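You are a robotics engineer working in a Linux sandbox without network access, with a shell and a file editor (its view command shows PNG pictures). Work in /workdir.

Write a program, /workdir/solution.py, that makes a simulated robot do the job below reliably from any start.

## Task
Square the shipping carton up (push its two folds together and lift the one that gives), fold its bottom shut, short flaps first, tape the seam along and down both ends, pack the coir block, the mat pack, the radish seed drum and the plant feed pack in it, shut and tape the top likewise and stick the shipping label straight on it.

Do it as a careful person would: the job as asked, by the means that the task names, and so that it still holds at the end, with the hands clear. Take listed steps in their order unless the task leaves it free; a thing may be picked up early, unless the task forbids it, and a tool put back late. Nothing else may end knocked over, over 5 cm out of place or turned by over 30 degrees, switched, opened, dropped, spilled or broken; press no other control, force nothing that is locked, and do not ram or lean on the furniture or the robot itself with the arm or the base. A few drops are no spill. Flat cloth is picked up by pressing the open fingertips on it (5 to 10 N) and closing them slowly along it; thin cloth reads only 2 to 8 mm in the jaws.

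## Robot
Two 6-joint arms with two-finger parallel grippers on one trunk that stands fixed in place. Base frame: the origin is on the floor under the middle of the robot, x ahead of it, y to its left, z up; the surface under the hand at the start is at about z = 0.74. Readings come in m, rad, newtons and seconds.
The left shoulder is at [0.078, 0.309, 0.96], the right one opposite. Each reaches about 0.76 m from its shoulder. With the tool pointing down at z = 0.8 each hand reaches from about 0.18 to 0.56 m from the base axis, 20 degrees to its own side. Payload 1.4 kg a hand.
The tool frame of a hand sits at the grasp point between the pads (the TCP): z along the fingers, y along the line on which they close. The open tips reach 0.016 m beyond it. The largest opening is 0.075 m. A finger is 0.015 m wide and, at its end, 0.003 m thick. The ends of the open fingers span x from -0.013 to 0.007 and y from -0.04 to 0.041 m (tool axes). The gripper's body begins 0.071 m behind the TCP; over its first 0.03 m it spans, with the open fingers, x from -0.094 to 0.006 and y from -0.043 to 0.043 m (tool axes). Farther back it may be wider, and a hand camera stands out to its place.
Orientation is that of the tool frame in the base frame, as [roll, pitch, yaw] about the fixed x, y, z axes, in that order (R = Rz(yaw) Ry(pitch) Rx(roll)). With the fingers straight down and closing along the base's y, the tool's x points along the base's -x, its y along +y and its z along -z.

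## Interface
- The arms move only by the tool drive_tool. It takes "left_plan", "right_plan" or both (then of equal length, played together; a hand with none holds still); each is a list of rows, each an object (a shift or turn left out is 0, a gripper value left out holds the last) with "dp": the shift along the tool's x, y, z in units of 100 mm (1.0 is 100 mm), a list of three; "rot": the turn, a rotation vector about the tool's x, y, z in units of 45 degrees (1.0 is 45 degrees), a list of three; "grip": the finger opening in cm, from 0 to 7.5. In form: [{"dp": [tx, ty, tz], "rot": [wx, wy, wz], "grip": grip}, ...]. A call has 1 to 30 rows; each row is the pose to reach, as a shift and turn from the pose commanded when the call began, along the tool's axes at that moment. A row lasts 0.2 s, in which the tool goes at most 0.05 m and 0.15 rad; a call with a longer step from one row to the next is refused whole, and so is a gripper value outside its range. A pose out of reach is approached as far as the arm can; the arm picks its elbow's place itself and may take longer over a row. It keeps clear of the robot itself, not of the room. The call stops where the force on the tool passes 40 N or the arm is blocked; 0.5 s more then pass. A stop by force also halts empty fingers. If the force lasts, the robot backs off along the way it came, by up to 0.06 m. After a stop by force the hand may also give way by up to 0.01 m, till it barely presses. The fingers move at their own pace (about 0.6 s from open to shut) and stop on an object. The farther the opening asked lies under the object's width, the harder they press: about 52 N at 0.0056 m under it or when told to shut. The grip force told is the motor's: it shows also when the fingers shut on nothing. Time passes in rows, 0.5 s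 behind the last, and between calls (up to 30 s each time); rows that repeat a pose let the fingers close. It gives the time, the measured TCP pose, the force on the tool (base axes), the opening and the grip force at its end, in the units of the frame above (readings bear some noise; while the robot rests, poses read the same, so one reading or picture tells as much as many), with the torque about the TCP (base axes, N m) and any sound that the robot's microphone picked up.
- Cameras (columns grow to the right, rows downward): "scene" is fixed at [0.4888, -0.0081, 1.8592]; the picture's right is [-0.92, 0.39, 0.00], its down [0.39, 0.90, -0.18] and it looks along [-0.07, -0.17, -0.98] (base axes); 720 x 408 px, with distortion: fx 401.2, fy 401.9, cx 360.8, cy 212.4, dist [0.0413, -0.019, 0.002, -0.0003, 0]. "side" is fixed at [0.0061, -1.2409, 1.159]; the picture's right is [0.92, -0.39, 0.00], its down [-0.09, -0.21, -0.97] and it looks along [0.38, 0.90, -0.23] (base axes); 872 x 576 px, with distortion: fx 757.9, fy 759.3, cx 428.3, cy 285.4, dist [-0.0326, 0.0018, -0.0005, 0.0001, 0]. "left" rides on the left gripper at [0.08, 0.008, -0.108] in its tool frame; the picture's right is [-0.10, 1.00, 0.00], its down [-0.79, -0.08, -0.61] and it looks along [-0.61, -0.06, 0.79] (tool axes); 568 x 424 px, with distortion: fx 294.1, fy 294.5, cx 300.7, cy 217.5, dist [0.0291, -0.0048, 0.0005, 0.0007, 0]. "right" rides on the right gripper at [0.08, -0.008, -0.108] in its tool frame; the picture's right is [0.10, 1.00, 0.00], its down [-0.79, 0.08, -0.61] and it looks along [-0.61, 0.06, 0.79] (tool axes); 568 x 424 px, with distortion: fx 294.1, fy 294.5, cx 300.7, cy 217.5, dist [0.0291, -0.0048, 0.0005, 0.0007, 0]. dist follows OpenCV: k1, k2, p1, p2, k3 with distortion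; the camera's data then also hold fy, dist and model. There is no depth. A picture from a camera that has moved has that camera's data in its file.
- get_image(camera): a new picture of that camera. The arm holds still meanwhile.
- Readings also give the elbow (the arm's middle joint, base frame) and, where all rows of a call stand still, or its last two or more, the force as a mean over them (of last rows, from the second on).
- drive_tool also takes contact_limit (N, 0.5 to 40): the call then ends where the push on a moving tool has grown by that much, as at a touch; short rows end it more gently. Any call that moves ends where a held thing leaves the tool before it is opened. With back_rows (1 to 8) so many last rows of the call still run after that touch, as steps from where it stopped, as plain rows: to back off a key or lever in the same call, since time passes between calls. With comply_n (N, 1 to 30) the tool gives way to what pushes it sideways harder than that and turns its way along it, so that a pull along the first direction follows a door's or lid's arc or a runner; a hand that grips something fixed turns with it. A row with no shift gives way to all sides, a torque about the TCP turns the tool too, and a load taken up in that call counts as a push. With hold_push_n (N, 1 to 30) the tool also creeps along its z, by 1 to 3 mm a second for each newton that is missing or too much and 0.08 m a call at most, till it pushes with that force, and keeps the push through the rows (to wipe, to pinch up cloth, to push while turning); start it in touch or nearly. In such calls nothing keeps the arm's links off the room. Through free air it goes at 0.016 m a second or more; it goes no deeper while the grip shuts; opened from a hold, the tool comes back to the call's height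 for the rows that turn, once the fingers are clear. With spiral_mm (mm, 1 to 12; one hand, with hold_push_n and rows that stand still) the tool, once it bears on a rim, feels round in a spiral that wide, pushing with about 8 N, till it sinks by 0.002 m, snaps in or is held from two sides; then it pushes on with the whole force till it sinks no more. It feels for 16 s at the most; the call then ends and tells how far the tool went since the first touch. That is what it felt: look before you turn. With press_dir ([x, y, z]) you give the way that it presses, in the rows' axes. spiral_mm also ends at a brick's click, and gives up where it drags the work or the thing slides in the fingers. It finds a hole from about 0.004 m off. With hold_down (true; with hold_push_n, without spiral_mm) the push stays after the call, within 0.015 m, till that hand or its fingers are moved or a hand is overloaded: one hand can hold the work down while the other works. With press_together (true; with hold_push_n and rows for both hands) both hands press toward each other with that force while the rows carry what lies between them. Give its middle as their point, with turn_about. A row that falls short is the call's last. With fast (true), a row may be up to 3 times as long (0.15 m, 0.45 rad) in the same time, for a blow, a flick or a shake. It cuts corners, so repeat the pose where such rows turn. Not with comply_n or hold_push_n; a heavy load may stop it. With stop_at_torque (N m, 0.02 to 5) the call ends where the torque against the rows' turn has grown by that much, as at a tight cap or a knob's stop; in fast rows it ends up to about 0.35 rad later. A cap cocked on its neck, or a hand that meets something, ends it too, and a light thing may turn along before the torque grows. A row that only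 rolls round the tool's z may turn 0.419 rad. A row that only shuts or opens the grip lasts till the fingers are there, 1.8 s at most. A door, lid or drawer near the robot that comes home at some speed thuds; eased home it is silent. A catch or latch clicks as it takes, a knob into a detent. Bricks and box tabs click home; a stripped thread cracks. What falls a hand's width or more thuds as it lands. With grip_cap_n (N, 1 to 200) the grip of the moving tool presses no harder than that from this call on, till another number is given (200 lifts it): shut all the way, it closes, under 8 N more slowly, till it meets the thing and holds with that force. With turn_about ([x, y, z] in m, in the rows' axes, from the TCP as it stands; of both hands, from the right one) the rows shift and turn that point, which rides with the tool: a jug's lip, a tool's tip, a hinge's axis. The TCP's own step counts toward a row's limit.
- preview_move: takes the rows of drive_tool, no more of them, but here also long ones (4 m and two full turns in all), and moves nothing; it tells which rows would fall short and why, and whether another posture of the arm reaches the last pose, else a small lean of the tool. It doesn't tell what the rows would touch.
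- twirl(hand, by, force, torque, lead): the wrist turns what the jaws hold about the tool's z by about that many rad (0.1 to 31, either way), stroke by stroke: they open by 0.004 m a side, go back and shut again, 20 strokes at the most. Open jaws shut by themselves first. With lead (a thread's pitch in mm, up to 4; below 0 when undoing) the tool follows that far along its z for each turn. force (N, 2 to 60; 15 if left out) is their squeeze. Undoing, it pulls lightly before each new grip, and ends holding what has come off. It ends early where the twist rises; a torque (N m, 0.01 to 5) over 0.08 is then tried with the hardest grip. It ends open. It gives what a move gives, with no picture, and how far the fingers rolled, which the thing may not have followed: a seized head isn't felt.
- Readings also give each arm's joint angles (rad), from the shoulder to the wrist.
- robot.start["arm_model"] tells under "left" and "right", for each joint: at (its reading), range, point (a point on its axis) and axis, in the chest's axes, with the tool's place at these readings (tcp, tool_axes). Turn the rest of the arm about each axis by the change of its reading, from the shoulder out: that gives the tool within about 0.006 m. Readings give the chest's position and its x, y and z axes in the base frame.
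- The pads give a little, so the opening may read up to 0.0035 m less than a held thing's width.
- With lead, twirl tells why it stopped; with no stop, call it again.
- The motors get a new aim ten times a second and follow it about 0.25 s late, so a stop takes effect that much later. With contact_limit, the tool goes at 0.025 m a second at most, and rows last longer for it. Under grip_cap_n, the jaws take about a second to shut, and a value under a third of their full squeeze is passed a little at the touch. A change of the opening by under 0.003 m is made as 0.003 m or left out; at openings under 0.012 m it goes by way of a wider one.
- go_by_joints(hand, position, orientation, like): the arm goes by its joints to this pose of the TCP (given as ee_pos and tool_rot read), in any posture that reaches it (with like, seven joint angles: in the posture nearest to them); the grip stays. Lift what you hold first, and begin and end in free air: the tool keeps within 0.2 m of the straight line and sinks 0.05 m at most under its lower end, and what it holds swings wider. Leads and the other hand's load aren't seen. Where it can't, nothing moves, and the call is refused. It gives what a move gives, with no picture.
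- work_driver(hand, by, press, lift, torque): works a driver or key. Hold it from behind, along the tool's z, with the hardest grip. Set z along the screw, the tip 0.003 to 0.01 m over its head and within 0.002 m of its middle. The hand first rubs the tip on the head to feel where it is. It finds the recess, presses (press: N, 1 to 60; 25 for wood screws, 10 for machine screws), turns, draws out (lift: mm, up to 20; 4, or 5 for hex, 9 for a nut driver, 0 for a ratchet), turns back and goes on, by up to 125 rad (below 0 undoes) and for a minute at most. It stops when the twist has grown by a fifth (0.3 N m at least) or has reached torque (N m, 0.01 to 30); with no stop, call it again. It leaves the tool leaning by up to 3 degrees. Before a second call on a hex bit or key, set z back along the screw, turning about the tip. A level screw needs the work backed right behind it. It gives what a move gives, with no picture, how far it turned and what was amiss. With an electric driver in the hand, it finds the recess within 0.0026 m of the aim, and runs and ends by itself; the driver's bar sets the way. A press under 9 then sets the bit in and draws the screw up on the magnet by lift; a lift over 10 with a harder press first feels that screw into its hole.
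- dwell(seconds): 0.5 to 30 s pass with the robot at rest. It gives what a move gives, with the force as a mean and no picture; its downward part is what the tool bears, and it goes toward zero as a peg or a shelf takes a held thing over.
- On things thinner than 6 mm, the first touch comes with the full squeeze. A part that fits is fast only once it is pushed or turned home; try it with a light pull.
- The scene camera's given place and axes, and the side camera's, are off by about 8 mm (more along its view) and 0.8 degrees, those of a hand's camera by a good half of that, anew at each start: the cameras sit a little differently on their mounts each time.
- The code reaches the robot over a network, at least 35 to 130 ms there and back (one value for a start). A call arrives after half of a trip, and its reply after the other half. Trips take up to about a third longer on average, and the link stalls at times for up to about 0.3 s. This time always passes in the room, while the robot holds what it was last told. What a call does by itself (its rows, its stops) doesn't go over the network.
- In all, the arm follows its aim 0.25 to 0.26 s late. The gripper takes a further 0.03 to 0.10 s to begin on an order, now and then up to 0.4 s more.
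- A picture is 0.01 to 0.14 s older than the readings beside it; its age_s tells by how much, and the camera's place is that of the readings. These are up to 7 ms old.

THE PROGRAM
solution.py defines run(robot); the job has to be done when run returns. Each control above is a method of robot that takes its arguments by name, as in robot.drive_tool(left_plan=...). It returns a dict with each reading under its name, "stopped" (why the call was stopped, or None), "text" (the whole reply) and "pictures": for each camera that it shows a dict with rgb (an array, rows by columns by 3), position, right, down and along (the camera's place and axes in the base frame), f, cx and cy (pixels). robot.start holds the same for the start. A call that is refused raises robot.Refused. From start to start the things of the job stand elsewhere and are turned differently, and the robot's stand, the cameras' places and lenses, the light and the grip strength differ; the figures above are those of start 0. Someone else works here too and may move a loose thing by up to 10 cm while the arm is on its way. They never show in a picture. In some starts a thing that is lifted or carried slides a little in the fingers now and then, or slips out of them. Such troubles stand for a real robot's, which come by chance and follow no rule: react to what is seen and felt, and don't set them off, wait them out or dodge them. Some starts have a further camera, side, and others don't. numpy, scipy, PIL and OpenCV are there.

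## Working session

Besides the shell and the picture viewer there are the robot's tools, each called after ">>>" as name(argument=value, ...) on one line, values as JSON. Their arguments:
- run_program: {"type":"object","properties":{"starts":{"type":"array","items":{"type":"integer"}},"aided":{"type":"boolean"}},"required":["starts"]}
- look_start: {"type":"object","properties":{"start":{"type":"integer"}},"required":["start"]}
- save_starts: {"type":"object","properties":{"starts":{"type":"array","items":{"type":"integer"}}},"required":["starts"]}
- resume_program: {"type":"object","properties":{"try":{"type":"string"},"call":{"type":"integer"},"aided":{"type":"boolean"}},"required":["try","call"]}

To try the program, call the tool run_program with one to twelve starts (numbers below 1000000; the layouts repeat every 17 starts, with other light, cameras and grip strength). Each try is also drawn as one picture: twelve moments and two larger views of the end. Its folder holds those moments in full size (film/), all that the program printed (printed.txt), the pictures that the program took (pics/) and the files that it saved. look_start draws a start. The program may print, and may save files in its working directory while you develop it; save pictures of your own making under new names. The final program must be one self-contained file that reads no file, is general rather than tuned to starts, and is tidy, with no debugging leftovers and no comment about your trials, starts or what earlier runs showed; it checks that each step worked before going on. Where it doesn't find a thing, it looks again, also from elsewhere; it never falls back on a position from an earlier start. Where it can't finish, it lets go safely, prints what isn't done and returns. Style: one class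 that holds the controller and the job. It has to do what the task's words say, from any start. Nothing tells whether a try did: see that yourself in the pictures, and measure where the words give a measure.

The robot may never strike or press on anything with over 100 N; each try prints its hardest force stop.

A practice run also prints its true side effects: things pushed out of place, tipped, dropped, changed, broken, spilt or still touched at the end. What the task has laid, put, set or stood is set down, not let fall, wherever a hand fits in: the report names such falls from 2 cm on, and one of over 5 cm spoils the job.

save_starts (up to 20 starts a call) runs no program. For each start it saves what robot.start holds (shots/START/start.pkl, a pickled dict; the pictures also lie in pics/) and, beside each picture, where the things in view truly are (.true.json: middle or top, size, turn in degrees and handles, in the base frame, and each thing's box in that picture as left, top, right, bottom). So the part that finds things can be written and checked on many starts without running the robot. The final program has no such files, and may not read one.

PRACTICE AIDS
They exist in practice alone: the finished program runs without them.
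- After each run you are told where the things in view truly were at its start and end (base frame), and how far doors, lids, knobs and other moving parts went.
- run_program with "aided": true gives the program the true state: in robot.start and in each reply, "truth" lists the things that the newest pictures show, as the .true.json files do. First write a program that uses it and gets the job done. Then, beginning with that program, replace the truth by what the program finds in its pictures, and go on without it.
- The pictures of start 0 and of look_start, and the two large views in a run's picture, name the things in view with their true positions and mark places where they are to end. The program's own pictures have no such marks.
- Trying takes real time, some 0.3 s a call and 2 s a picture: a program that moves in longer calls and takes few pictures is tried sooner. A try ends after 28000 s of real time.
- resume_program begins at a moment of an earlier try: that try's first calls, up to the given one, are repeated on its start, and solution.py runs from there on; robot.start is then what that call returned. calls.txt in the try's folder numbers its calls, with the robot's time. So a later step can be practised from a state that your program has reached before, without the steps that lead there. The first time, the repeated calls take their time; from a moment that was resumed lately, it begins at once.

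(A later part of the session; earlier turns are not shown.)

>>> run_program(starts=[2,3,4,6,7,8,9,10], aided=true)

```text
start 2: the program ran to its end; ended at 1134 s after 557 calls; force stops 0; side effects: none; picture: runs/071_start2/film.png
truly, at the start (base frame, m): shipping carton middle [0.337, -0.026, 0.737], turned -2.0 degrees; coir block middle [0.609, 0.208, 0.751], turned 57.0 degrees; shipping carton inside top [0.336, -0.07, 0.814], turned -2.0 degrees; mat pack middle [0.283, 0.182, 0.749], turned -163.0 degrees; radish seed drum middle [0.487, -0.256, 0.757], turned 141.0 degrees; plant feed pack middle [0.28, -0.238, 0.756], turned -122.0 degrees; shipping label middle [0.407, 0.359, 0.81], turned -80.0 degrees; shipping carton left top flap middle [0.31, 0.06, 0.743], turned to 0.0 degrees (shut 90.0, open 0.0); shipping carton front top flap middle [0.34, 0.063, 0.737], turned to 0.0 degrees (shut 90.0, open 0.0); shipping carton left bottom flap middle [0.304, -0.109, 0.743], turned to 0.0 degrees (shut 90.0, open 0.0); shipping carton front bottom flap middle [0.334, -0.114, 0.737], turned to 0.0 degrees (shut 90.0, open 0.0); shipping carton left wall middle [0.307, -0.025, 0.743], turned to 2.0 degrees (shut 90.0, open 0.0); shipping carton back bottom flap middle [0.484, -0.12, 0.746], turned to 0.0 degrees (shut 90.0, open 0.0); shipping carton right bottom flap middle [0.514, -0.117, 0.739], turned to -0.0 degrees (shut 90.0, open 0.0); shipping carton back top flap middle [0.49, 0.058, 0.746], turned to 0.0 degrees (shut 90.0, open 0.0); shipping carton back wall middle [0.487, -0.031, 0.746], turned to 178.0 degrees (shut 90.0, open 0.0)
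truly, at the end (base frame, m): shipping carton middle [0.399, -0.103, 0.844], turned 65.0 degrees; coir block middle [0.242, 0.272, 0.751], turned 143.0 degrees; mat pack middle [0.266, 0.417, 0.749], turned -121.0 degrees; radish seed drum middle [0.488, -0.305, 0.757], turned 133.0 degrees; plant feed pack middle [0.363, -0.35, 0.756], turned -114.0 degrees; shipping label middle [0.407, 0.359, 0.81], turned -80.0 degrees; green tape gun middle [0.425, -0.496, 0.764], turned 61.0 degrees; label feeder middle [0.432, 0.364, 0.773], turned -80.0 degrees
truly, parts that move: shipping carton left top flap turns from 90 (shut) to 0 (open) degrees: 0 at the start, 0 to 1.3 on the way, 1.3 at the end; shipping carton front top flap turns from 90 (shut) to 0 (open) degrees: 0 at the start, -2.7 to 3.9 on the way, 0.1 at the end; shipping carton left bottom flap turns from 90 (shut) to 0 (open) degrees: 0 at the start, 0 to 148.2 on the way, 90 at the end; shipping carton front bottom flap turns from 90 (shut) to 0 (open) degrees: 0 at the start, -32.1 to 90.4 on the way, 90.2 at the end; shipping carton left wall turns from 90 (shut) to 0 (open) degrees: 2 at the start, 2 to 135 on the way, 88.4 at the end; shipping carton back bottom flap turns from 90 (shut) to 0 (open) degrees: 0 at the start, -32.2 to 90.3 on the way, 90.2 at the end; shipping carton right bottom flap turns from 90 (shut) to 0 (open) degrees: -0 at the start, -0.1 to 136.9 on the way, 89.9 at the end; shipping carton back top flap turns from 90 (shut) to 0 (open) degrees: 0 at the start, -0.6 to 7 on the way, 4.1 at the end
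Stopped, because turning the carton over does not work. Not done: packing the coir block, packing the mat pack, packing the radish seed drum, packing the plant feed pack, the top, the label.

start 3: the program ran to its end; ended at 908 s after 558 calls; force stops 0; side effects: none; picture: runs/071_start3/film.png
truly, at the start (base frame, m): shipping carton middle [0.337, -0.103, 0.748], turned -90.0 degrees; coir block middle [0.51, 0.085, 0.762], turned -102.0 degrees; shipping carton inside top [0.292, -0.103, 0.824], turned -90.0 degrees; mat pack middle [0.366, 0.161, 0.76], turned -179.0 degrees; radish seed drum middle [0.584, -0.252, 0.768], turned -169.0 degrees; plant feed pack middle [0.593, -0.146, 0.767], turned 173.0 degrees; shipping label middle [0.383, 0.327, 0.821], turned -101.0 degrees; label feeder middle [0.409, 0.322, 0.783], turned -101.0 degrees; shipping carton back bottom flap middle [0.249, -0.253, 0.757], turned to 0.0 degrees (shut 90.0, open 0.0); shipping carton back wall middle [0.338, -0.253, 0.757], turned to 178.0 degrees (shut 90.0, open 0.0); shipping carton right bottom flap middle [0.253, -0.283, 0.75], turned to -0.0 degrees (shut 90.0, open 0.0); shipping carton front bottom flap middle [0.248, -0.103, 0.748], turned to 0.0 degrees (shut 90.0, open 0.0); shipping carton right wall middle [0.338, -0.283, 0.75], turned to 2.0 degrees (shut 90.0, open 0.0); shipping carton left bottom flap middle [0.252, -0.073, 0.754], turned to 0.0 degrees (shut 90.0, open 0.0); shipping carton left wall middle [0.337, -0.073, 0.754], turned to 2.0 degrees (shut 90.0, open 0.0); shipping carton back top flap middle [0.427, -0.252, 0.757], turned to 0.0 degrees (shut 90.0, open 0.0)
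truly, at the end (base frame, m): shipping carton middle [0.496, 0.094, 0.872], turned 155.0 degrees; coir block middle [0.497, 0.453, 0.762], turned -162.0 degrees; shipping carton inside top [0.464, 0.025, 0.917], turned 155.0 degrees; mat pack middle [0.368, 0.167, 0.76], turned -173.0 degrees; radish seed drum middle [0.584, -0.252, 0.768], turned -169.0 degrees; plant feed pack middle [0.362, -0.4, 0.767], turned -108.0 degrees; shipping label middle [0.383, 0.327, 0.821], turned -101.0 degrees; label feeder middle [0.409, 0.322, 0.783], turned -101.0 degrees
truly, parts that move: shipping carton back bottom flap turns from 90 (shut) to 0 (open) degrees: 0 at the start, -15.1 to 20.5 on the way, 0.3 at the end; shipping carton back wall turns from 90 (shut) to 0 (open) degrees: 178 at the start, 45 to 178 on the way, 87.7 at the end; shipping carton right bottom flap turns from 90 (shut) to 0 (open) degrees: -0 at the start, -0 to 132.8 on the way, 88.5 at the end; shipping carton front bottom flap turns from 90 (shut) to 0 (open) degrees: 0 at the start, -4.4 to 68.3 on the way, 40.9 at the end; shipping carton right wall turns from 90 (shut) to 0 (open) degrees: 2 at the start, 2 to 135 on the way, 92.3 at the end; shipping carton left bottom flap turns from 90 (shut) to 0 (open) degrees: 0 at the start, 0 to 131.8 on the way, 83.3 at the end; shipping carton left wall turns from 90 (shut) to 0 (open) degrees: 2 at the start, 2 to 135 on the way, 92.3 at the end; shipping carton back top flap turns from 90 (shut) to 0 (open) degrees: 0 at the start, -6.5 to 1.5 on the way, -1.3 at the end
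While standing the carton bottom up at -90 degrees: the carton has moved.
While standing the carton bottom up at -90 degrees: a move was cut short: stopped in row 16 (left hand): the held thing left the tool; the commanded pose is now the measured one.
While folding the bottom's long flaps: a move was cut short: stopped in row 3 (right hand): the held thing left the tool; the commanded pose is now the measured one.
While looking at the carton: the carton is not to be made out.
While folding the bottom's long flaps: a move was cut short: stopped in row 8 (right hand): the held thing left the tool; the commanded pose is now the measured one.
While folding the bottom's long flaps: a move was cut short: stopped in row 8 (right hand): the held thing left the tool; the commanded pose is now the measured one.
While folding the bottom's long flaps: a move was cut short: stopped in row 8 (right hand): the held thing left the tool; the commanded pose is now the measured one.
While folding the bottom's long flaps: a move was cut short: stopped in row 8 (right hand): the held thing left the tool; the commanded pose is now the measured one.
Stopped, because standing the carton bottom up at -24 degrees does not work. Not done: the bottom, packing the coir block, packing the mat pack, packing the radish seed drum, packing the plant feed pack, the top, the label.

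start 4: the program ran to its end; ended at 1321 s after 727 calls; force stops 0; side effects: none; picture: runs/071_start4/film.png
truly, at the start (base frame, m): coir block middle [0.65, 0.048, 0.753], turned 142.0 degrees; shipping carton inside top [0.404, -0.117, 0.816], turned -108.0 degrees; mat pack middle [0.449, 0.062, 0.751], turned 83.0 degrees; radish seed drum middle [0.666, -0.221, 0.759], turned -145.0 degrees; plant feed pack middle [0.347, -0.413, 0.758], turned 28.0 degrees; shipping label middle [0.567, 0.214, 0.813], turned -85.0 degrees; shipping carton back bottom flap middle [0.317, -0.247, 0.748], turned to 0.0 degrees (shut 90.0, open 0.0); shipping carton right bottom flap middle [0.312, -0.277, 0.742], turned to -0.0 degrees (shut 90.0, open 0.0); shipping carton back wall middle [0.402, -0.274, 0.748], turned to 178.0 degrees (shut 90.0, open 0.0); shipping carton right wall middle [0.392, -0.302, 0.742], turned to 2.0 degrees (shut 90.0, open 0.0); shipping carton front bottom flap middle [0.362, -0.104, 0.739], turned to 0.0 degrees (shut 90.0, open 0.0); shipping carton left bottom flap middle [0.375, -0.076, 0.746], turned to 0.0 degrees (shut 90.0, open 0.0); shipping carton back top flap middle [0.486, -0.3, 0.748], turned to 0.0 degrees (shut 90.0, open 0.0); shipping carton right top flap middle [0.473, -0.328, 0.742], turned to -0.0 degrees (shut 90.0, open 0.0); shipping carton left wall middle [0.456, -0.102, 0.746], turned to 2.0 degrees (shut 90.0, open 0.0); shipping carton front top flap middle [0.531, -0.157, 0.739], turned to 0.0 degrees (shut 90.0, open 0.0)
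truly, at the end (base frame, m): shipping carton middle [0.426, -0.114, 0.864], turned -13.0 degrees; coir block middle [0.65, 0.048, 0.753], turned 142.0 degrees; shipping carton inside top [0.444, -0.04, 0.908], turned -13.0 degrees; mat pack middle [0.448, 0.322, 0.751], turned -161.0 degrees; radish seed drum middle [0.666, -0.221, 0.759], turned -145.0 degrees; plant feed pack middle [0.344, -0.471, 0.758], turned 59.0 degrees; shipping label middle [0.567, 0.214, 0.813], turned -85.0 degrees; green tape gun middle [0.428, -0.622, 0.766], turned 34.0 degrees
truly, parts that move: shipping carton back bottom flap turns from 90 (shut) to 0 (open) degrees: 0 at the start, -20.4 to 90.3 on the way, 90.3 at the end; shipping carton right bottom flap turns from 90 (shut) to 0 (open) degrees: -0 at the start, -0 to 135.5 on the way, 90 at the end; shipping carton back wall turns from 90 (shut) to 0 (open) degrees: 178 at the start, 45 to 178 on the way, 90.4 at the end; shipping carton right wall turns from 90 (shut) to 0 (open) degrees: 2 at the start, 2 to 135 on the way, 89.6 at the end; shipping carton front bottom flap turns from 90 (shut) to 0 (open) degrees: 0 at the start, -6.1 to 90.4 on the way, 90.3 at the end; shipping carton left bottom flap turns from 90 (shut) to 0 (open) degrees: 0 at the start, 0 to 139.9 on the way, 90 at the end; shipping carton back top flap turns from 90 (shut) to 0 (open) degrees: 0 at the start, -0.6 to 3.5 on the way, 0.1 at the end; shipping carton right top flap turns from 90 (shut) to 0 (open) degrees: -0 at the start, -0 to -0 on the way, 0 at the end
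While standing the carton bottom up at -90 degrees: the carton has moved.
While standing the carton bottom up at -90 degrees: a move was cut short: left hand out of reach, approached as far as the arm can.
While taping the bottom: the roller has left its track.
While taping the bottom: the roller has left its track.
While taping the bottom: the roller has left its track.
While taping the bottom: the roller has left its track.
While taping the bottom: the roller has left its track.
Stopped, because taping the bottom does not work. Not done: the bottom, packing the coir block, packing the mat pack, packing the radish seed drum, packing the plant feed pack, the top, the label.

start 6: the program ran to its end; ended at 933 s after 527 calls; force stops 0; side effects: order label feed tipped; mat pack was let fall 3 cm into its place; picture: runs/071_start6/film.png
truly, at the start (base frame, m): shipping carton middle [0.49, -0.035, 0.749], turned -81.0 degrees; coir block middle [0.769, 0.169, 0.763], turned 71.0 degrees; shipping carton inside top [0.446, -0.042, 0.825], turned -81.0 degrees; mat pack middle [0.384, 0.179, 0.761], turned -22.0 degrees; radish seed drum middle [0.516, -0.323, 0.769], turned 66.0 degrees; plant feed pack middle [0.718, -0.171, 0.768], turned -65.0 degrees; shipping label middle [0.483, 0.238, 0.822], turned -81.0 degrees; shipping carton back bottom flap middle [0.425, -0.197, 0.758], turned to 0.0 degrees (shut 90.0, open 0.0); shipping carton right bottom flap middle [0.434, -0.226, 0.751], turned to -0.0 degrees (shut 90.0, open 0.0); shipping carton front bottom flap middle [0.402, -0.049, 0.749], turned to 0.0 degrees (shut 90.0, open 0.0); shipping carton back wall middle [0.513, -0.184, 0.758], turned to 178.0 degrees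 (shut 90.0, open 0.0); shipping carton left bottom flap middle [0.402, -0.019, 0.755], turned to 0.0 degrees (shut 90.0, open 0.0); shipping carton right wall middle [0.518, -0.214, 0.751], turned to 2.0 degrees (shut 90.0, open 0.0); shipping carton left wall middle [0.486, -0.006, 0.755], turned to 2.0 degrees (shut 90.0, open 0.0); shipping carton back top flap middle [0.601, -0.17, 0.758], turned to 0.0 degrees (shut 90.0, open 0.0); shipping carton right top flap middle [0.602, -0.2, 0.751], turned to -0.0 degrees (shut 90.0, open 0.0)
truly, at the end (base frame, m): shipping carton middle [0.365, -0.003, 0.799], turned 91.0 degrees; coir block middle [0.769, 0.169, 0.763], turned 71.0 degrees; shipping carton inside top [0.441, -0.002, 0.755], turned 91.0 degrees; mat pack middle [0.419, 0.064, 0.768], turned 3.0 degrees; radish seed drum middle [0.458, -0.38, 0.769], turned 68.0 degrees; plant feed pack middle [0.718, -0.171, 0.768], turned -65.0 degrees; shipping label middle [0.319, 0.276, 0.792], turned -103.0 degrees
truly, parts that move: shipping carton back bottom flap turns from 90 (shut) to 0 (open) degrees: 0 at the start, -10.4 to 90.3 on the way, 90.2 at the end; shipping carton right bottom flap turns from 90 (shut) to 0 (open) degrees: -0 at the start, -0 to 138.8 on the way, 89.9 at the end; shipping carton front bottom flap turns from 90 (shut) to 0 (open) degrees: 0 at the start, -10.2 to 90.3 on the way, 90.2 at the end; shipping carton back wall turns from 90 (shut) to 0 (open) degrees: 178 at the start, 45 to 178 on the way, 90.2 at the end; shipping carton left bottom flap turns from 90 (shut) to 0 (open) degrees: 0 at the start, 0 to 136.9 on the way, 89.9 at the end; shipping carton right wall turns from 90 (shut) to 0 (open) degrees: 2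 at the start, 2 to 135 on the way, 89.8 at the end; shipping carton left wall turns from 90 (shut) to 0 (open) degrees: 2 at the start, 2 to 135 on the way, 89.8 at the end; shipping carton back top flap turns from 90 (shut) to 0 (open) degrees: 0 at the start, -0.1 to 2.7 on the way, 0.5 at the end
While moving the radish seed drum aside: the radish seed drum has moved.
While packing the coir block: the coir block is not where it was.
While packing the coir block: the coir block is not where it was.
While packing the coir block: the coir block is not where it was.
Stopped, because packing the coir block does not work. Not done: packing the coir block, packing the radish seed drum, packing the plant feed pack, the top, the label.

start 7: the program ran to its end; ended at 1296 s after 742 calls; force stops 0; side effects: plant feed pack was let fall 2 cm into its place; picture: runs/071_start7/film.png
truly, at the start (base frame, m): shipping carton middle [0.336, 0.032, 0.739], turned -75.0 degrees; coir block middle [0.611, 0.341, 0.753], turned 72.0 degrees; shipping carton inside top [0.293, 0.021, 0.815], turned -75.0 degrees; mat pack middle [0.508, 0.211, 0.751], turned -90.0 degrees; radish seed drum middle [0.264, -0.3, 0.759], turned 65.0 degrees; plant feed pack middle [0.509, -0.249, 0.758], turned 119.0 degrees; shipping label middle [0.329, 0.335, 0.812], turned -88.0 degrees; label feeder middle [0.355, 0.336, 0.774], turned -88.0 degrees; shipping carton left top flap middle [0.411, 0.083, 0.745], turned to 0.0 degrees (shut 90.0, open 0.0); shipping carton left wall middle [0.328, 0.061, 0.745], turned to 2.0 degrees (shut 90.0, open 0.0); shipping carton back bottom flap middle [0.289, -0.136, 0.748], turned to 0.0 degrees (shut 90.0, open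 0.0); shipping carton back wall middle [0.375, -0.113, 0.748], turned to 178.0 degrees (shut 90.0, open 0.0); shipping carton right bottom flap middle [0.301, -0.164, 0.741], turned to -0.0 degrees (shut 90.0, open 0.0); shipping carton right wall middle [0.383, -0.142, 0.741], turned to 2.0 degrees (shut 90.0, open 0.0); shipping carton front top flap middle [0.422, 0.055, 0.739], turned to 0.0 degrees (shut 90.0, open 0.0); shipping carton left bottom flap middle [0.246, 0.039, 0.745], turned to 0.0 degrees (shut 90.0, open 0.0)
truly, at the end (base frame, m): shipping carton middle [0.394, -0.105, 0.789], turned 157.0 degrees; shipping label middle [0.428, -0.014, 0.842], turned -114.0 degrees; label feeder middle [0.355, 0.336, 0.774], turned -88.0 degrees
truly, parts that move: shipping carton left top flap turns from 90 (shut) to 0 (open) degrees: 0 at the start, 0 to 138.2 on the way, 90 at the end; shipping carton left wall turns from 90 (shut) to 0 (open) degrees: 2 at the start, 2 to 135 on the way, 89.4 at the end; shipping carton back bottom flap turns from 90 (shut) to 0 (open) degrees: 0 at the start, -11.6 to 90.4 on the way, 90.1 at the end; shipping carton back wall turns from 90 (shut) to 0 (open) degrees: 178 at the start, 45 to 178 on the way, 90.6 at the end; shipping carton right bottom flap turns from 90 (shut) to 0 (open) degrees: -0 at the start, -0 to 141.4 on the way, 89.7 at the end; shipping carton right wall turns from 90 (shut) to 0 (open) degrees: 2 at the start, 2 to 135 on the way, 89.4 at the end; shipping carton front top flap turns from 90 (shut) to 0 (open) degrees: 0 at the start, -1.1 to 90.4 on the way, 90.3 at the end; shipping carton left bottom flap turns from 90 (shut) to 0 (open) degrees: 0 at the start, 0 to 141.2 on the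 way, 89.7 at the end
While moving the plant feed pack aside: the plant feed pack has moved.
The carton is packed, taped and labelled.

start 8: the program ran to its end; ended at 1212 s after 649 calls; force stops 0; side effects: order seed was dropped, not set down; coir block was let fall 2 cm into its place; radish seed drum was let fall 11 cm into its place; picture: runs/071_start8/film.png
truly, at the start (base frame, m): shipping carton middle [0.269, 0.214, 0.75], turned -21.0 degrees; coir block middle [0.431, 0.532, 0.765], turned -144.0 degrees; shipping carton inside top [0.253, 0.173, 0.827], turned -21.0 degrees; mat pack middle [0.404, 0.379, 0.763], turned -22.0 degrees; radish seed drum middle [0.364, -0.094, 0.771], turned -155.0 degrees; plant feed pack middle [0.538, 0.053, 0.77], turned -157.0 degrees; shipping label middle [0.134, 0.546, 0.824], turned -23.0 degrees; shipping carton front bottom flap middle [0.237, 0.131, 0.75], turned to 0.0 degrees (shut 90.0, open 0.0); shipping carton back bottom flap middle [0.377, 0.078, 0.76], turned to 0.0 degrees (shut 90.0, open 0.0); shipping carton left bottom flap middle [0.21, 0.146, 0.757], turned to 0.0 degrees (shut 90.0, open 0.0); shipping carton left top flap middle [0.271, 0.304, 0.757], turned to 0.0 degrees (shut 90.0, open 0.0); shipping carton right bottom flap middle [0.407, 0.071, 0.753], turned to -0.0 degrees (shut 90.0, open 0.0); shipping carton front top flap middle [0.301, 0.297, 0.75], turned to 0.0 degrees (shut 90.0, open 0.0); shipping carton left wall middle [0.241, 0.225, 0.757], turned to 2.0 degrees (shut 90.0, open 0.0); shipping carton back wall middle [0.409, 0.161, 0.76], turned to 178.0 degrees (shut 90.0, open 0.0); shipping carton right wall middle [0.437, 0.15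, 0.753], turned to 2.0 degrees (shut 90.0, open 0.0)
truly, at the end (base frame, m): shipping carton middle [0.346, 0.029, 0.801], turned 90.0 degrees; coir block middle [0.393, -0.04, 0.773], turned 177.0 degrees; shipping carton inside top [0.423, 0.029, 0.756], turned 90.0 degrees; mat pack middle [0.402, 0.1, 0.771], turned 1.0 degrees; radish seed drum middle [0.466, 0.408, 0.771], turned 29.0 degrees; plant feed pack middle [0.22, 0.665, 0.77], turned -24.0 degrees; shipping label middle [0.134, 0.546, 0.824], turned -23.0 degrees; label feeder middle [0.145, 0.569, 0.786], turned -23.0 degrees
truly, parts that move: shipping carton front bottom flap turns from 90 (shut) to 0 (open) degrees: 0 at the start, -6.7 to 90.7 on the way, 90.5 at the end; shipping carton back bottom flap turns from 90 (shut) to 0 (open) degrees: 0 at the start, -9.5 to 90.5 on the way, 90.4 at the end; shipping carton left bottom flap turns from 90 (shut) to 0 (open) degrees: 0 at the start, 0 to 162 on the way, 91.8 at the end; shipping carton left top flap turns from 90 (shut) to 0 (open) degrees: 0 at the start, -3.1 to 0.4 on the way, -1.5 at the end; shipping carton right bottom flap turns from 90 (shut) to 0 (open) degrees: -0 at the start, -0.1 to 154.3 on the way, 91.6 at the end; shipping carton front top flap turns from 90 (shut) to 0 (open) degrees: 0 at the start, -1.3 to 1.6 on the way, -0.2 at the end; shipping carton left wall turns from 90 (shut) to 0 (open) degrees: 2 at the start, 2 to 135 on the way, 88.2 at the end; shipping carton back wall turns from 90 (shut) to 0 (open) degrees: 178 at the start, 45 to 178 on the way, 91.8 at the end
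While packing the coir block: a move was cut short: stopped in row 6 (left hand): the held thing left the tool; the commanded pose is now the measured one.
While packing the radish seed drum: a move was cut short: stopped in row 9 (left hand): the held thing left the tool; the commanded pose is now the measured one.
While packing the radish seed drum: the radish seed drum is not where it was.
While packing the radish seed drum: the radish seed drum is not in the fingers.
While packing the radish seed drum: the radish seed drum has moved.
While packing the radish seed drum: the left hand cannot reach that far.
Stopped, because packing the radish seed drum does not work. Not done: packing the radish seed drum, packing the plant feed pack, the top, the label.

start 9: the program ran to its end; ended at 1631 s after 910 calls; force stops 0; side effects: plant feed pack was let fall 2 cm into its place; picture: runs/071_start9/film.png
truly, at the start (base frame, m): shipping carton middle [0.466, 0.202, 0.748], turned 38.0 degrees; coir block middle [0.593, 0.511, 0.762], turned 117.0 degrees; shipping carton inside top [0.493, 0.166, 0.825], turned 38.0 degrees; mat pack middle [0.355, 0.364, 0.76], turned 120.0 degrees; radish seed drum middle [0.515, -0.126, 0.768], turned -91.0 degrees; plant feed pack middle [0.504, -0.009, 0.767], turned 162.0 degrees; shipping label middle [0.386, 0.53, 0.822], turned -81.0 degrees; shipping carton left top flap middle [0.39, 0.251, 0.755], turned to 0.0 degrees (shut 90.0, open 0.0); shipping carton front top flap middle [0.412, 0.272, 0.748], turned to 0.0 degrees (shut 90.0, open 0.0); shipping carton left wall middle [0.442, 0.183, 0.755], turned to 2.0 degrees (shut 90.0, open 0.0); shipping carton back top flap middle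 [0.531, 0.363, 0.757], turned to 0.0 degrees (shut 90.0, open 0.0); shipping carton left bottom flap middle [0.494, 0.116, 0.755], turned to 0.0 degrees (shut 90.0, open 0.0); label feeder middle [0.412, 0.534, 0.784], turned -81.0 degrees; shipping carton front bottom flap middle [0.52, 0.131, 0.748], turned to 0.0 degrees (shut 90.0, open 0.0); shipping carton right top flap middle [0.557, 0.379, 0.751], turned to -0.0 degrees (shut 90.0, open 0.0); shipping carton back wall middle [0.585, 0.293, 0.757], turned to 178.0 degrees (shut 90.0, open 0.0)
truly, at the end (base frame, m): shipping carton middle [0.369, -0.037, 0.799], turned 90.0 degrees; coir block middle [0.422, -0.107, 0.77], turned 178.0 degrees; shipping carton inside top [0.446, -0.036, 0.754], turned 90.0 degrees; mat pack middle [0.424, 0.029, 0.768], turned 180.0 degrees; radish seed drum middle [0.471, -0.029, 0.772], turned 124.0 degrees; plant feed pack middle [0.413, -0.032, 0.771], turned 2.0 degrees; shipping label middle [0.386, 0.53, 0.822], turned -81.0 degrees; label feeder middle [0.412, 0.534, 0.784], turned -81.0 degrees
truly, parts that move: shipping carton left top flap turns from 90 (shut) to 0 (open) degrees: 0 at the start, -2.8 to 4.3 on the way, 1.5 at the end; shipping carton front top flap turns from 90 (shut) to 0 (open) degrees: 0 at the start, -7.3 to 1.3 on the way, -2.8 at the end; shipping carton left wall turns from 90 (shut) to 0 (open) degrees: 2 at the start, 2 to 135 on the way, 89.6 at the end; shipping carton back top flap turns from 90 (shut) to 0 (open) degrees: 0 at the start, 0 to 18.7 on the way, 7.6 at the end; shipping carton left bottom flap turns from 90 (shut) to 0 (open) degrees: 0 at the start, 0 to 139.7 on the way, 89.7 at the end; shipping carton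 front bottom flap turns from 90 (shut) to 0 (open) degrees: 0 at the start, -32.6 to 90.3 on the way, 90 at the end; shipping carton right top flap turns from 90 (shut) to 0 (open) degrees: -0 at the start, -4.3 to 2.5 on the way, 1.3 at the end; shipping carton back wall turns from 90 (shut) to 0 (open) degrees: 178 at the start, 45 to 178 on the way, 90.4 at the end
While looking at the carton: the carton is not to be made out.
While folding the bottom's short flaps: the flaps do not fold.
While folding the top's short flaps: the flaps do not fold.
While folding the top's short flaps: the flaps do not fold.
While folding the top's short flaps: the flaps do not fold.
While folding the top's short flaps: the flaps do not fold.
While folding the top's short flaps: the flaps do not fold.
Stopped, because folding the top's short flaps does not work. Not done: the top, the label.

start 10: the program ran to its end; ended at 1338 s after 808 calls; force stops 0; side effects: coir block was let fall 2 cm into its place; picture: runs/071_start10/film.png
truly, at the start (base frame, m): shipping carton middle [0.454, 0.058, 0.748], turned -65.0 degrees; coir block middle [0.481, 0.422, 0.762], turned -159.0 degrees; shipping carton inside top [0.414, 0.039, 0.825], turned -65.0 degrees; mat pack middle [0.27, 0.23, 0.76], turned -87.0 degrees; radish seed drum middle [0.658, 0.109, 0.768], turned 174.0 degrees; plant feed pack middle [0.705, -0.201, 0.767], turned -135.0 degrees; shipping label middle [0.261, 0.397, 0.821], turned -84.0 degrees; shipping carton left bottom flap middle [0.364, 0.049, 0.755], turned to 0.0 degrees (shut 90.0, open 0.0); shipping carton left wall middle [0.441, 0.085, 0.755], turned to 2.0 degrees (shut 90.0, open 0.0); label feeder middle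 [0.287, 0.399, 0.784], turned -84.0 degrees; shipping carton front bottom flap middle [0.373, 0.02, 0.748], turned to 0.0 degrees (shut 90.0, open 0.0); shipping carton left top flap middle [0.518, 0.121, 0.755], turned to 0.0 degrees (shut 90.0, open 0.0); green tape gun middle [0.56, -0.379, 0.775], turned -4.0 degrees; shipping carton front top flap middle [0.535, 0.095, 0.748], turned to 0.0 degrees (shut 90.0, open 0.0); shipping carton right bottom flap middle [0.453, -0.141, 0.751], turned to -0.0 degrees (shut 90.0, open 0.0); shipping carton back bottom flap middle [0.437, -0.116, 0.757], turned to 0.0 degrees (shut 90.0, open 0.0)
truly, at the end (base frame, m): shipping carton middle [0.347, -0.026, 0.799], turned 89.0 degrees; coir block middle [0.402, -0.09, 0.769], turned 179.0 degrees; shipping carton inside top [0.423, -0.027, 0.754], turned 89.0 degrees; mat pack middle [0.402, 0.043, 0.767], turned -2.0 degrees; radish seed drum middle [0.457, -0.014, 0.774], turned 85.0 degrees; plant feed pack middle [0.384, -0.027, 0.771], turned -180.0 degrees; shipping label middle [0.261, 0.397, 0.821], turned -84.0 degrees; label feeder middle [0.287, 0.399, 0.784], turned -84.0 degrees
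truly, parts that move: shipping carton left bottom flap turns from 90 (shut) to 0 (open) degrees: 0 at the start, 0 to 140.3 on the way, 89.7 at the end; shipping carton left wall turns from 90 (shut) to 0 (open) degrees: 2 at the start, 2 to 135 on the way, 89.4 at the end; shipping carton front bottom flap turns from 90 (shut) to 0 (open) degrees: 0 at the start, -32.7 to 90.4 on the way, 90 at the end; shipping carton left top flap turns from 90 (shut) to 0 (open) degrees: 0 at the start, -3.3 to 5.7 on the way, 1.5 at the end; shipping carton front top flap turns from 90 (shut) to 0 (open) degrees: 0 at the start, -5.4 to 0.2 on the way, -3.8 at the end; shipping carton right bottom flap turns from 90 (shut) to 0 (open) degrees: -0 at the start, -8 to 140.7 on the way, 89.7 at the end; shipping carton back bottom flap turns from 90 (shut) to 0 (open) degrees: 0 at the start, -32.2 to 90.4 on the way, 90 at the end; shipping carton right wall turns from 90 (shut) to 0 (open) degrees: 2 at the start, 2 to 135 on the way, 89.4 at the end
While folding the bottom's short flaps: the flaps do not fold.
While taping the bottom: the roller has left its track.
While packing the radish seed drum: the radish seed drum is not in the fingers.
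While folding the top's short flaps: the flaps do not fold.
While folding the top's short flaps: the flaps do not fold.
While folding the top's short flaps: the flaps do not fold.
While folding the top's short flaps: the flaps do not fold.
While folding the top's short flaps: the flaps do not fold.
Stopped, because folding the top's short flaps does not work. Not done: the top, the label.
```

```bash
cd /workdir; grep -m1 -A22 ">> folding the top's short" runs/071_start10/log.txt | cut -c1-150;  grep -m1 -A12 ">> folding the top's short" runs/071_start7/log.txt | cut -c1-150
```

```text
>> folding the top's short flaps
 617 1077s L 419,78,965 e0,-1,-2 r1 F-5,5,-2 g41
 618 1079s R 414,-137,962 e-1,1,-6 r1 F2,0,-4 g41
   confirm 0.63/245 at 424,-30,800 y89 w90 90,90,90,90 0,0,-5,9 err 2,2,1 max 3
 624 1084s L 418,78,919 e-1,0,-3 r1 F0,0,4 g41 R 415,-137,922 e0,1,-1 r1 F0,0,4 g41
 625 1086s L 417,56,918 e-2,6,-4 r2 F-8,8,-1 g41 R 412,-120,919 e-3,-8,-2 r2 F-7,-7,0 g41
      box b:89,89,90,90 t:2,2,-3,7 w89 [0.345, -0.032, 0.799] y89 t90
   fold 12 [5.0, 4.0] 4.5
 626 1087s L 416,53,917 e-2,18,-1 r4 F-8,13,3 g42 R 413,-117,917 e-3,-19,-1 r5 F-8,-14,3 g42
   fold 26 [8.0, 6.0] 5.262
 627 1088s L 417,52,915 e-2,19,-1 r4 F-7,14,4 g42 R 413,-117,915 e-3,-21,-2 r5 F-8,-14,5 g42
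   fold 29 [8.0, 6.0] 6.762
 628 1090s L 417,53,915 e-2,20,-1 r5 F-6,16,5 g40 R 413,-116,915 e-3,-21,-1 r5 F-6,-14,6 g42
   fold 29 [8.0, 7.0] 8.262
 629 1091s L 417,52,915 e-2,20,-1 r5 F-6,17,6 g40 R 413,-116,915 e-3,-20,-1 r5 F-4,-15,7 g42
   fold 29 [8.0, 8.0] 9.762
 630 1092s L 416,52,915 e-2,20,-1 r5 F-4,17,8 g40 R 413,-115,915 e-3,-21,-1 r5 F-8,-18,6 g42
   fold 30 [9.0, 8.0] 11.262
 631 1094s L 416,51,915 e-2,20,-1 r5 F-3,18,8 g40 R 413,-115,915 e-3,-21,-1 r5 F-8,-18,8 g42
   fold 31 [10.0, 8.0] 12.762
 632 1095s L 416,51,915 e-3,20,-1 r5 F-4,19,9 g40 R 413,-114,915 e-3,-21,-1 r5 F-8,-19,8 g42
   fold 31 [10.0, 9.0] 14.262
 633 1096s L 416,51,915 e-3,20,-1 r5 F-6,21,10 g40 R 413,-114,915 e-3,-21,-1 r5 F-7,-20,8 g42
>> folding the top's short flaps
 550 948s L 424,75,952 e1,0,-2 r0 F-4,4,-1 g40
 551 950s R 416,-142,953 e-4,2,-3 r1 F0,-1,3 g40
   confirm 0.64/287 at 426,-34,791 y90 w89 90,90,90,90 0,-2,0,0 err -2,0,2 max 3
 557 954s L 422,75,908 e-1,0,-2 r0 F1,1,4 g40 R 419,-142,908 e-2,1,-2 r1 F1,-1,4 g40
 558 956s L 422,49,907 e-1,4,-3 r1 F-7,7,-1 g41 R 417,-117,907 e-4,0,-2 r1 F-8,-5,-1 g40
      box b:89,89,90,90 t:6,8,0,0 w88 [0.352, -0.036, 0.789] y90 t90
   fold 12 [8.0, 12.0] 4.5
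 559 958s L 423,29,901 e-1,4,-2 r1 F-7,10,1 g41 R 416,-99,903 e-5,-2,0 r1 F-6,-8,3 g40
      box b:89,89,90,90 t:25,30,0,0 w88 [0.352, -0.036, 0.789] y90 t90
   fold 32 [29.0, 30.0] 4.702
 560 959s L 423,13,886 e-1,3,-4 r1 F-6,8,3 g41 R 416,-79,886 e-5,2,-4 r1 F-8,-5,3 g40
      box b:89,89,90,90 t:54,56,0,0 w88 [0.352, -0.036, 0.789] y90 t90
```

```bash
cd /workdir && cat > bx <<'E'
#!/bin/bash
# bx RUN : true carton state at the end of each step
d=$(ls -d /workdir/runs/${1:-}* | tail -1); awk '/^>>/{t=$0} /  box /{b=$0} /^TROUBLE/{x=" !"} /^==/{sub(/ *box /,"",b); print $2, substr(t,4,34) x, b; x=""}' $d/log.txt | sed 's/the //g; s/, /,/g; s/0\././g'
E
chmod +x bx; ./bx 071_start10 | sed -n '5,22p'; echo; ./bx 071_start9 | sed -n '7,26p'
```

```text
163 standing carton bottom up at - b:0,-1,1,0 t:-1,0,0,0 w68 [.353,-.004,.873] y-91 t90
201 folding bottom's short flaps ! b:40,40,-15,-15 t:1,-1,-4,11 w79 [.376,-.021,.873] y-86 t90
226 folding bottom's short flaps b:92,93,-15,-15 t:1,-1,-4,8 w87 [.377,-.032,.873] y-87 t90
244 standing carton bottom up at - b:90,85,-11,-15 t:1,-1,-3,8 w87 [.389,-.102,.873] y-25 t90
267 folding bottom's long flaps b:87,87,53,53 t:1,-1,-4,8 w89 [.399,-.102,.873] y-19 t90
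340 taping bottom ! b:90,90,90,90 t:1,-1,-3,8 w89 [.4,-.104,.873] y-19 t90
410 taping bottom b:90,90,90,90 t:-1,1,-3,8 w89 [.404,-.111,.873] y-18 t90
430 turning carton over b:90,90,90,90 t:-1,1,-3,7 w89 [.392,-.101,.855] y67 t89
450 turning carton over b:90,90,90,90 t:-1,1,-3,7 w89 [.392,-.1,.799] y158 t90
468 standing carton top up at -90  b:90,90,90,90 t:-1,1,-2,7 w89 [.347,-.033,.799] y90 t90
494 packing mat pack b:90,90,90,90 t:-1,-1,-3,7 w89 [.347,-.032,.799] y90 t90
520 packing coir block b:90,90,90,90 t:-1,-1,-3,7 w89 [.347,-.032,.799] y90 t90
543 packing radish seed drum ! b:90,90,90,90 t:-1,-1,-3,7 w89 [.347,-.032,.799] y90 t90
569 packing radish seed drum b:90,90,90,90 t:-1,-1,-3,7 w89 [.345,-.032,.799] y89 t90
590 packing plant feed pack b:90,90,90,90 t:-1,-1,-3,7 w89 [.345,-.032,.799] y89 t90
616 packing plant feed pack b:89,89,90,90 t:-1,-1,-3,7 w89 [.345,-.032,.799] y89 t90
654 folding top's short flaps ! b:89,89,90,90 t:1,1,-3,7 w89 [.345,-.032,.799] y89 t90
692 folding top's short flaps ! b:89,89,90,90 t:1,1,-3,7 w89 [.345,-.031,.799] y89 t90

201 sliding flat carton b:0,0,0,0 t:0,0,0,0 w2 [.44,.065,.748] y-71 t0
229 squaring carton b:0,0,0,0 t:1,0,0,0 w80 [.443,.071,.748] y-71 t0
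261 standing carton bottom up at - ! b:0,-1,1,1 t:1,0,0,0 w58 [.485,.131,.748] y-74 t0
284 squaring carton b:0,-1,1,1 t:1,0,0,0 w87 [.489,.136,.748] y-75 t0
301 standing carton bottom up at - b:0,-1,1,0 t:1,0,0,0 w84 [.519,.152,.748] y-72 t0
318 standing carton bottom up at - b:0,-1,1,0 t:1,0,1,0 w68 [.451,.123,.873] y-125 t90
336 standing carton bottom up at - b:0,-1,1,0 t:-1,0,1,0 w71 [.37,-.004,.873] y-91 t90
374 folding bottom's short flaps ! b:37,36,-16,-15 t:1,-1,-4,11 w76 [.397,-.019,.873] y-82 t90
405 folding bottom's short flaps b:94,96,-15,-14 t:1,-1,-4,11 w87 [.415,-.026,.873] y-87 t90
423 standing carton bottom up at - b:84,91,-16,-14 t:1,-1,-3,8 w87 [.375,-.044,.873] y-78 t90
443 standing carton bottom up at - b:84,87,-16,-14 t:1,-1,-3,8 w87 [.398,-.109,.873] y-60 t90
461 standing carton bottom up at - b:84,87,-11,-14 t:1,-1,-2,9 w87 [.411,-.102,.873] y-25 t90
484 folding bottom's long flaps b:87,87,53,53 t:1,-1,0,7 w89 [.41,-.115,.873] y-23 t90
555 taping bottom b:90,90,90,90 t:1,0,-1,7 w89 [.413,-.123,.873] y-22 t90
575 turning carton over b:90,90,90,90 t:1,0,-2,7 w89 [.407,-.097,.855] y67 t90
595 turning carton over b:90,90,90,90 t:1,0,-2,7 w89 [.417,-.1,.799] y156 t90
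613 standing carton top up at -90  b:90,90,90,90 t:1,0,-1,7 w89 [.368,-.036,.799] y90 t90
639 packing mat pack b:90,90,90,90 t:1,0,-3,7 w89 [.368,-.036,.799] y90 t90
665 packing coir block b:89,89,90,90 t:-1,0,-2,7 w89 [.368,-.038,.799] y91 t90
692 packing radish seed drum b:89,89,90,90 t:-1,0,-2,7 w89 [.368,-.038,.799] y91 t90
```

```bash
cd /workdir && for n in 2 3 4 6 7 8 10; do echo "-- $n"; ./bx 071_start$n | sed -n '/squaring/,/folding/p' | cut -c1-120 | sed 's/carton bottom up at -//'; done; sed -n '/>> standing/,/^==/p' runs/071_start10/log.txt | head -24 | cut -c1-130
```

```text
-- 2
248 squaring carton b:0,0,0,0 t:0,0,0,0 w2 [.394,.037,.737] y-80 t0
276 squaring carton b:0,0,0,0 t:0,0,0,0 w79 [.4,.04,.737] y-82 t0
293 standing  b:0,0,0,1 t:0,0,0,0 w67 [.314,-.027,.862] y-91 t90
311 standing  b:0,0,0,1 t:0,0,0,0 w69 [.354,.001,.862] y-90 t90
340 folding bottom's short flaps b:96,96,-13,-14 t:1,-1,0,3 w87 [.346,-.022,.862] y-90 t90
-- 3
169 squaring carton b:0,0,0,0 t:0,0,0,0 w78 [.366,-.124,.748] y-104 t0
186 standing  b:0,0,0,-4 t:0,0,0,0 w76 [.333,-.083,.748] y-97 t0
207 standing  ! b:0,0,1,-3 t:0,0,0,0 w70 [.317,-.086,.748] y-103 t0
231 standing  ! b:0,0,1,-6 t:0,0,0,0 w58 [.424,-.084,.748] y-137 t0
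252 moving plant feed pack aside b:0,0,1,-6 t:0,0,0,0 w58 [.424,-.084,.748] y-137 t0
275 squaring carton b:0,0,1,-6 t:0,0,0,0 w84 [.426,-.081,.748] y-136 t0
293 standing  b:0,0,0,-4 t:0,0,0,0 w84 [.499,-.035,.872] y91 t90
317 folding bottom's short flaps b:79,80,-1,-7 t:0,0,0,0 w87 [.501,-.028,.872] y90 t90
-- 4
171 squaring carton b:0,0,0,0 t:0,0,0,0 w2 [.442,-.139,.739] y-108 t0
189 sliding flat carton b:0,0,0,0 t:0,0,0,0 w2 [.436,-.129,.739] y-101 t0
217 squaring carton b:0,0,0,0 t:0,0,0,0 w80 [.444,-.129,.739] y-103 t0
234 standing  b:0,0,1,-17 t:1,0,0,0 w79 [.396,-.094,.739] y-96 t0
255 standing  ! b:0,0,1,-15 t:1,0,0,0 w77 [.391,-.098,.739] y-99 t0
274 standing  ! b:0,0,1,-15 t:1,0,0,0 w80 [.399,-.093,.739] y-109 t0
291 standing  b:0,0,1,-15 t:1,0,1,0 w91 [.318,-.007,.864] y-89 t90
309 standing  b:0,0,0,-15 t:1,0,0,0 w83 [.364,-.031,.864] y-90 t90
334 folding bottom's short flaps b:84,81,0,-18 t:1,0,1,0 w87 [.363,-.036,.864] y-91 t90
-- 6
187 squaring carton b:0,0,0,0 t:0,0,0,0 w80 [.463,-.075,.749] y-82 t0
205 standing  b:0,0,0,1 t:0,0,0,0 w78 [.365,.016,.873] y-89 t90
230 folding bottom's short flaps b:82,90,0,-1 t:0,0,3,0 w87 [.368,.006,.873] y-88 t90
-- 7
188 squaring carton b:0,0,0,0 t:0,0,0,0 w80 [.423,.033,.739] y-83 t0
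206 standing  b:0,0,0,1 t:0,0,1,0 w76 [.306,.04,.863] y-89 t90
223 standing  b:0,0,1,1 t:0,0,0,0 w76 [.351,-.016,.863] y-89 t90
248 folding bottom's short flaps b:85,88,-1,-1 t:0,0,0,0 w87 [.357,-.026,.863] y-91 t90
-- 8
189 squaring carton b:0,0,0,0 t:0,0,0,0 w79 [.391,.078,.75] y-82 t0
206 standing  b:0,0,0,1 t:0,0,1,0 w78 [.349,.043,.875] y-90 t90
236 folding bottom's short flaps b:107,108,-1,-1 t:0,0,1,1 w87 [.357,.027,.875] y-92 t90
-- 10
128 squaring carton b:0,0,0,0 t:0,0,0,0 w80 [.458,.07,.748] y-66 t0
145 standing  b:0,-1,0,0 t:-1,0,0,0 w66 [.401,.028,.873] y-109 t90
163 standing  b:0,-1,1,0 t:-1,0,0,0 w68 [.353,-.004,.873] y-91 t90
201 folding bottom's short flaps ! b:40,40,-15,-15 t:1,-1,-4,11 w79 [.376,-.021,.873] y-86 t90
>> standing the carton bottom up at -90 degrees
 129 235s R 324,-16,928 e1,-1,-1 r0 F-4,-2,3 g40
   confirm 0.82/313 at 465,59,825 y-66 w81 1,0,0,0 0,1,-1,0 err 2,0,1 max 3
 133 238s R 370,4,917 e3,0,-1 r0 F-5,-1,4 g40
      box b:0,0,0,0 t:0,0,0,0 w80 [0.472, 0.078, 0.748] y-63 t0
 134 239s R 372,4,916 e4,0,-1 r0 F-4,0,5 g3
      box b:0,0,0,-9 t:0,0,0,0 w77 [0.471, 0.083, 0.75] y-64 t2
 135 244s R 510,-50,1017 e10,-6,33 r6 F-6,-3,6 g2
      box b:0,-6,0,-2 t:-3,0,0,0 w58 [0.397, 0.032, 0.877] y-91 t82
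 136 246s R 509,-49,1014 e9,-6,29 r5 F-8,-3,5 g39
      box b:0,-8,0,-5 t:-1,0,0,0 w65 [0.388, 0.026, 0.883] y-96 t87
 137 247s R 501,-48,1034 e2,-5,4 r1 F-12,-2,-4 g40
      box b:0,-1,0,0 t:-1,0,0,0 w66 [0.401, 0.028, 0.873] y-109 t90
 138 251s L 313,119,1058 e-1,0,1 r0 F0,0,-4 g0
 139 255s R 323,-181,1037 e0,0,0 r1 F7,2,3 g0
   guesses [0.34, 0.12, 0.83, 0.14]
   carton 0.83/573 at 461,-22,874 y-109 w67 1,-1,2,1 -1,0,1,0 err 2,1,1 max 2
   spot gun 0.49/0.1 NO err 125,-29,2 56
   spot gun 0.62/0.3 NO err 8,4,2 -3
   spot coir 0.62/0.6 NO err 0,2,2 2
   spot coir 0.75/1.0 err -4,0,2 -0
   spot mat  0.71/0.5 NO err -1,2,2 -0
   spot mat  0.82/0.9 err 1,3,2 -1
   spot radi 0.90/0.8 err 1,2,2 -0
```

```bash
cd /workdir && ./bx 071_start2 | tail -7 | cut -c1-120; awk '/>> turning/{n++} n==2' runs/071_start2/log.txt | sed -n '1,/  carton/p' | cut -c1-140 | sed 's/b:[0-9,]* //'
```

```text
381 folding bottom's long flaps b:89,88,53,52 t:1,-1,-1,5 w88 [.39,-.11,.862] y-21 t90
455 taping bottom b:90,90,90,90 t:1,-1,0,5 w88 [.413,-.123,.862] y-16 t90
475 turning carton over b:90,90,90,90 t:1,0,0,4 w88 [.387,-.098,.844] y65 t88
495 turning carton over b:90,90,90,90 t:1,0,0,4 w88 [.4,-.104,.844] y64 t88
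515 turning carton over b:90,90,90,90 t:1,0,0,4 w88 [.4,-.102,.844] y65 t88
535 turning carton over b:90,89,90,90 t:1,0,0,4 w88 [.399,-.104,.844] y64 t88
555 turning carton over b:90,89,90,90 t:1,0,0,4 w88 [.399,-.103,.844] y65 t88
>> turning the carton over
turn [60] [20] [30] 3.448 1.227
 476 990s L 461,82,847 e-3,-1,-4 r1 F2,2,3 g0
 477 995s R 364,-135,845 e-5,-1,-6 r1 F1,-2,3 g61
   confirm 0.75/268 at 421,-26,842 y154 w89 90,90,90,90 3,-2,-3,7 err 2,2,-2 max 5
 483 999s L 464,84,851 e0,1,0 r0 F-7,0,4 g0 R 370,-134,853 e1,1,2 r0 F-1,0,-7 g61
 484 1001s L 451,60,850 e-1,0,-1 r0 F11,11,-4 g0 R 380,-112,856 e1,-1,5 r1 F-10,-15,7 g61
      box t:1,0,0,4 w88 [0.392, -0.1, 0.844] y65 t88
 485 1006s L 465,56,819 e9,-1,31 r5 F0,12,12 g0 R 400,-119,811 e10,-2,23 r5 F-9,-6,9 g60
      box t:1,0,0,4 w88 [0.403, -0.104, 0.843] y66 t88
 486 1008s L 470,57,802 e14,0,14 r3 F1,1,4 g0 R 395,-118,793 e5,-1,5 r1 F-2,-1,4 g61
      box t:1,0,0,4 w88 [0.4, -0.103, 0.844] y64 t88
 487 1009s L 467,79,789 e1,0,1 r0 F-5,0,3 g0 R 380,-140,789 e0,0,1 r0 F-5,5,4 g61
      box t:1,0,0,4 w88 [0.4, -0.104, 0.844] y64 t88
 488 1012s R 356,-181,952 e0,1,1 r1 F0,-1,-3 g0
 489 1015s L 342,125,966 e0,-3,-2 r0 F0,1,-4 g0
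   guesses [0.42, 0.7, 0.44, 0.7]
   carton 0.70/451 at 436,-32,845 y154 w89 90,90,90,90 1,0,0,7 err 3,3,2 max 5
```

```bash
cd /workdir && for d in runs/063* runs/071*; do echo $d $(awk '/^turn/{t=$0} /  box /{b=$NF} /^== .* turning/{print t, b "|"}' $d/log.txt | tr -d '[]' | sed 's/turn//'); done; ls runs/071_start2/film; grep "   work" runs/071*/log.txt | cut -c1-190
```

```text
runs/063_start5 55 15 10 0.882 0.387 t89| 55 20 30 2.885 1.525 t89| 60 15 30 2.794 1.525 t90|
runs/071_start10 60 10 15 0.791 0.371 t89| 60 15 30 2.882 1.194 t90|
runs/071_start2 60 10 15 0.886 0.371 t88| 60 20 30 3.448 1.227 t88| 55 20 30 3.37 1.262 t88| 55 20 30 3.306 1.236 t88| 55 20 30 3.44 1.261 t88|
runs/071_start3
runs/071_start4
runs/071_start6 70 10 15 0.856 2.518 t90| 60 15 30 2.474 8.873 t90|
runs/071_start7 50 15 10 0.882 0.66 t89| 55 20 30 3.229 1.531 t90|
runs/071_start8 55 10 10 0.445 0.66 t88| 55 15 30 2.308 1.228 t90|
runs/071_start9 55 15 10 0.876 0.438 t90| 60 15 30 2.861 1.19 t90|
00_0s.png
01_72s.png
02_187s.png
03_346s.png
04_522s.png
05_639s.png
06_696s.png
07_812s.png
08_963s.png
09_1032s.png
10_1086s.png
11_1134s.png
runs/071_start10/log.txt:   work [0.425, -0.03] -24.0 0.827 0.132 0.018 0.009 {'c': (0.088, 88, '425,-30,875'), 'r': 'lr tumble:1362', 'a': 'lr fold_pair:1394', 'g': 'r land_roller:1553'}
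runs/071_start2/log.txt:   work [0.425, -0.03] -24.0 1.052 0.113 0.018 0.009 {'c': (0.052, 88, '425,-30,861'), 'r': 'r tumble:1356', 'a': 'lr fold_pair:1394', 'g': 'r land_roller:1553'}
runs/071_start3/log.txt:   work [0.425, -0.03] -24.0 0.761 0.144 0.018 0.009 {'c': (0.137, 88, '425,-30,876'), 'r': 'r tumble:1356', 'a': 'lr fold_pair:1394', 'g': 'r land_roller:1553'}
runs/071_start4/log.txt:   work [0.44, -0.03] -19.0 1.416 0.137 0.01 0.009 {'c': (0.045, 88, '440,-30,865'), 'r': 'lr tumble:1362', 'a': 'lr fold_pair:1394', 'g': 'lr tumble:1362'}
runs/071_start6/log.txt:   work [0.44, 0.0] -22 0.753 0.199 0.015 0.009 {'c': (0.02, 88, '440,0,873'), 'r': 'l tape_seam:1623', 'a': 'lr fold_pair:1394', 'g': 'lr tumble:1362'}
runs/071_start7/log.txt:   work [0.425, -0.03] -24.0 1.384 0.148 0.01 0.009 {'c': (0.046, 88, '425,-30,861'), 'r': 'l tape_seam:1623', 'a': 'lr fold_pair:1394', 'g': 'lr tumble:1362'}
runs/071_start8/log.txt:   work [0.425, 0.03] -17 0.916 0.17 0.012 0.009 {'c': (0.078, 88, '425,30,879'), 'r': 'r land_roller:1553', 'a': 'lr fold_pair:1394', 'g': 'r land_roller:1553'}
runs/071_start9/log.txt:   work [0.44, -0.03] -24.0 0.752 0.174 0.016 0.009 {'c': (0.016, 88, '440,-30,873'), 'r': 'lr tumble:1360', 'a': 'lr fold_pair:1394'}
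```

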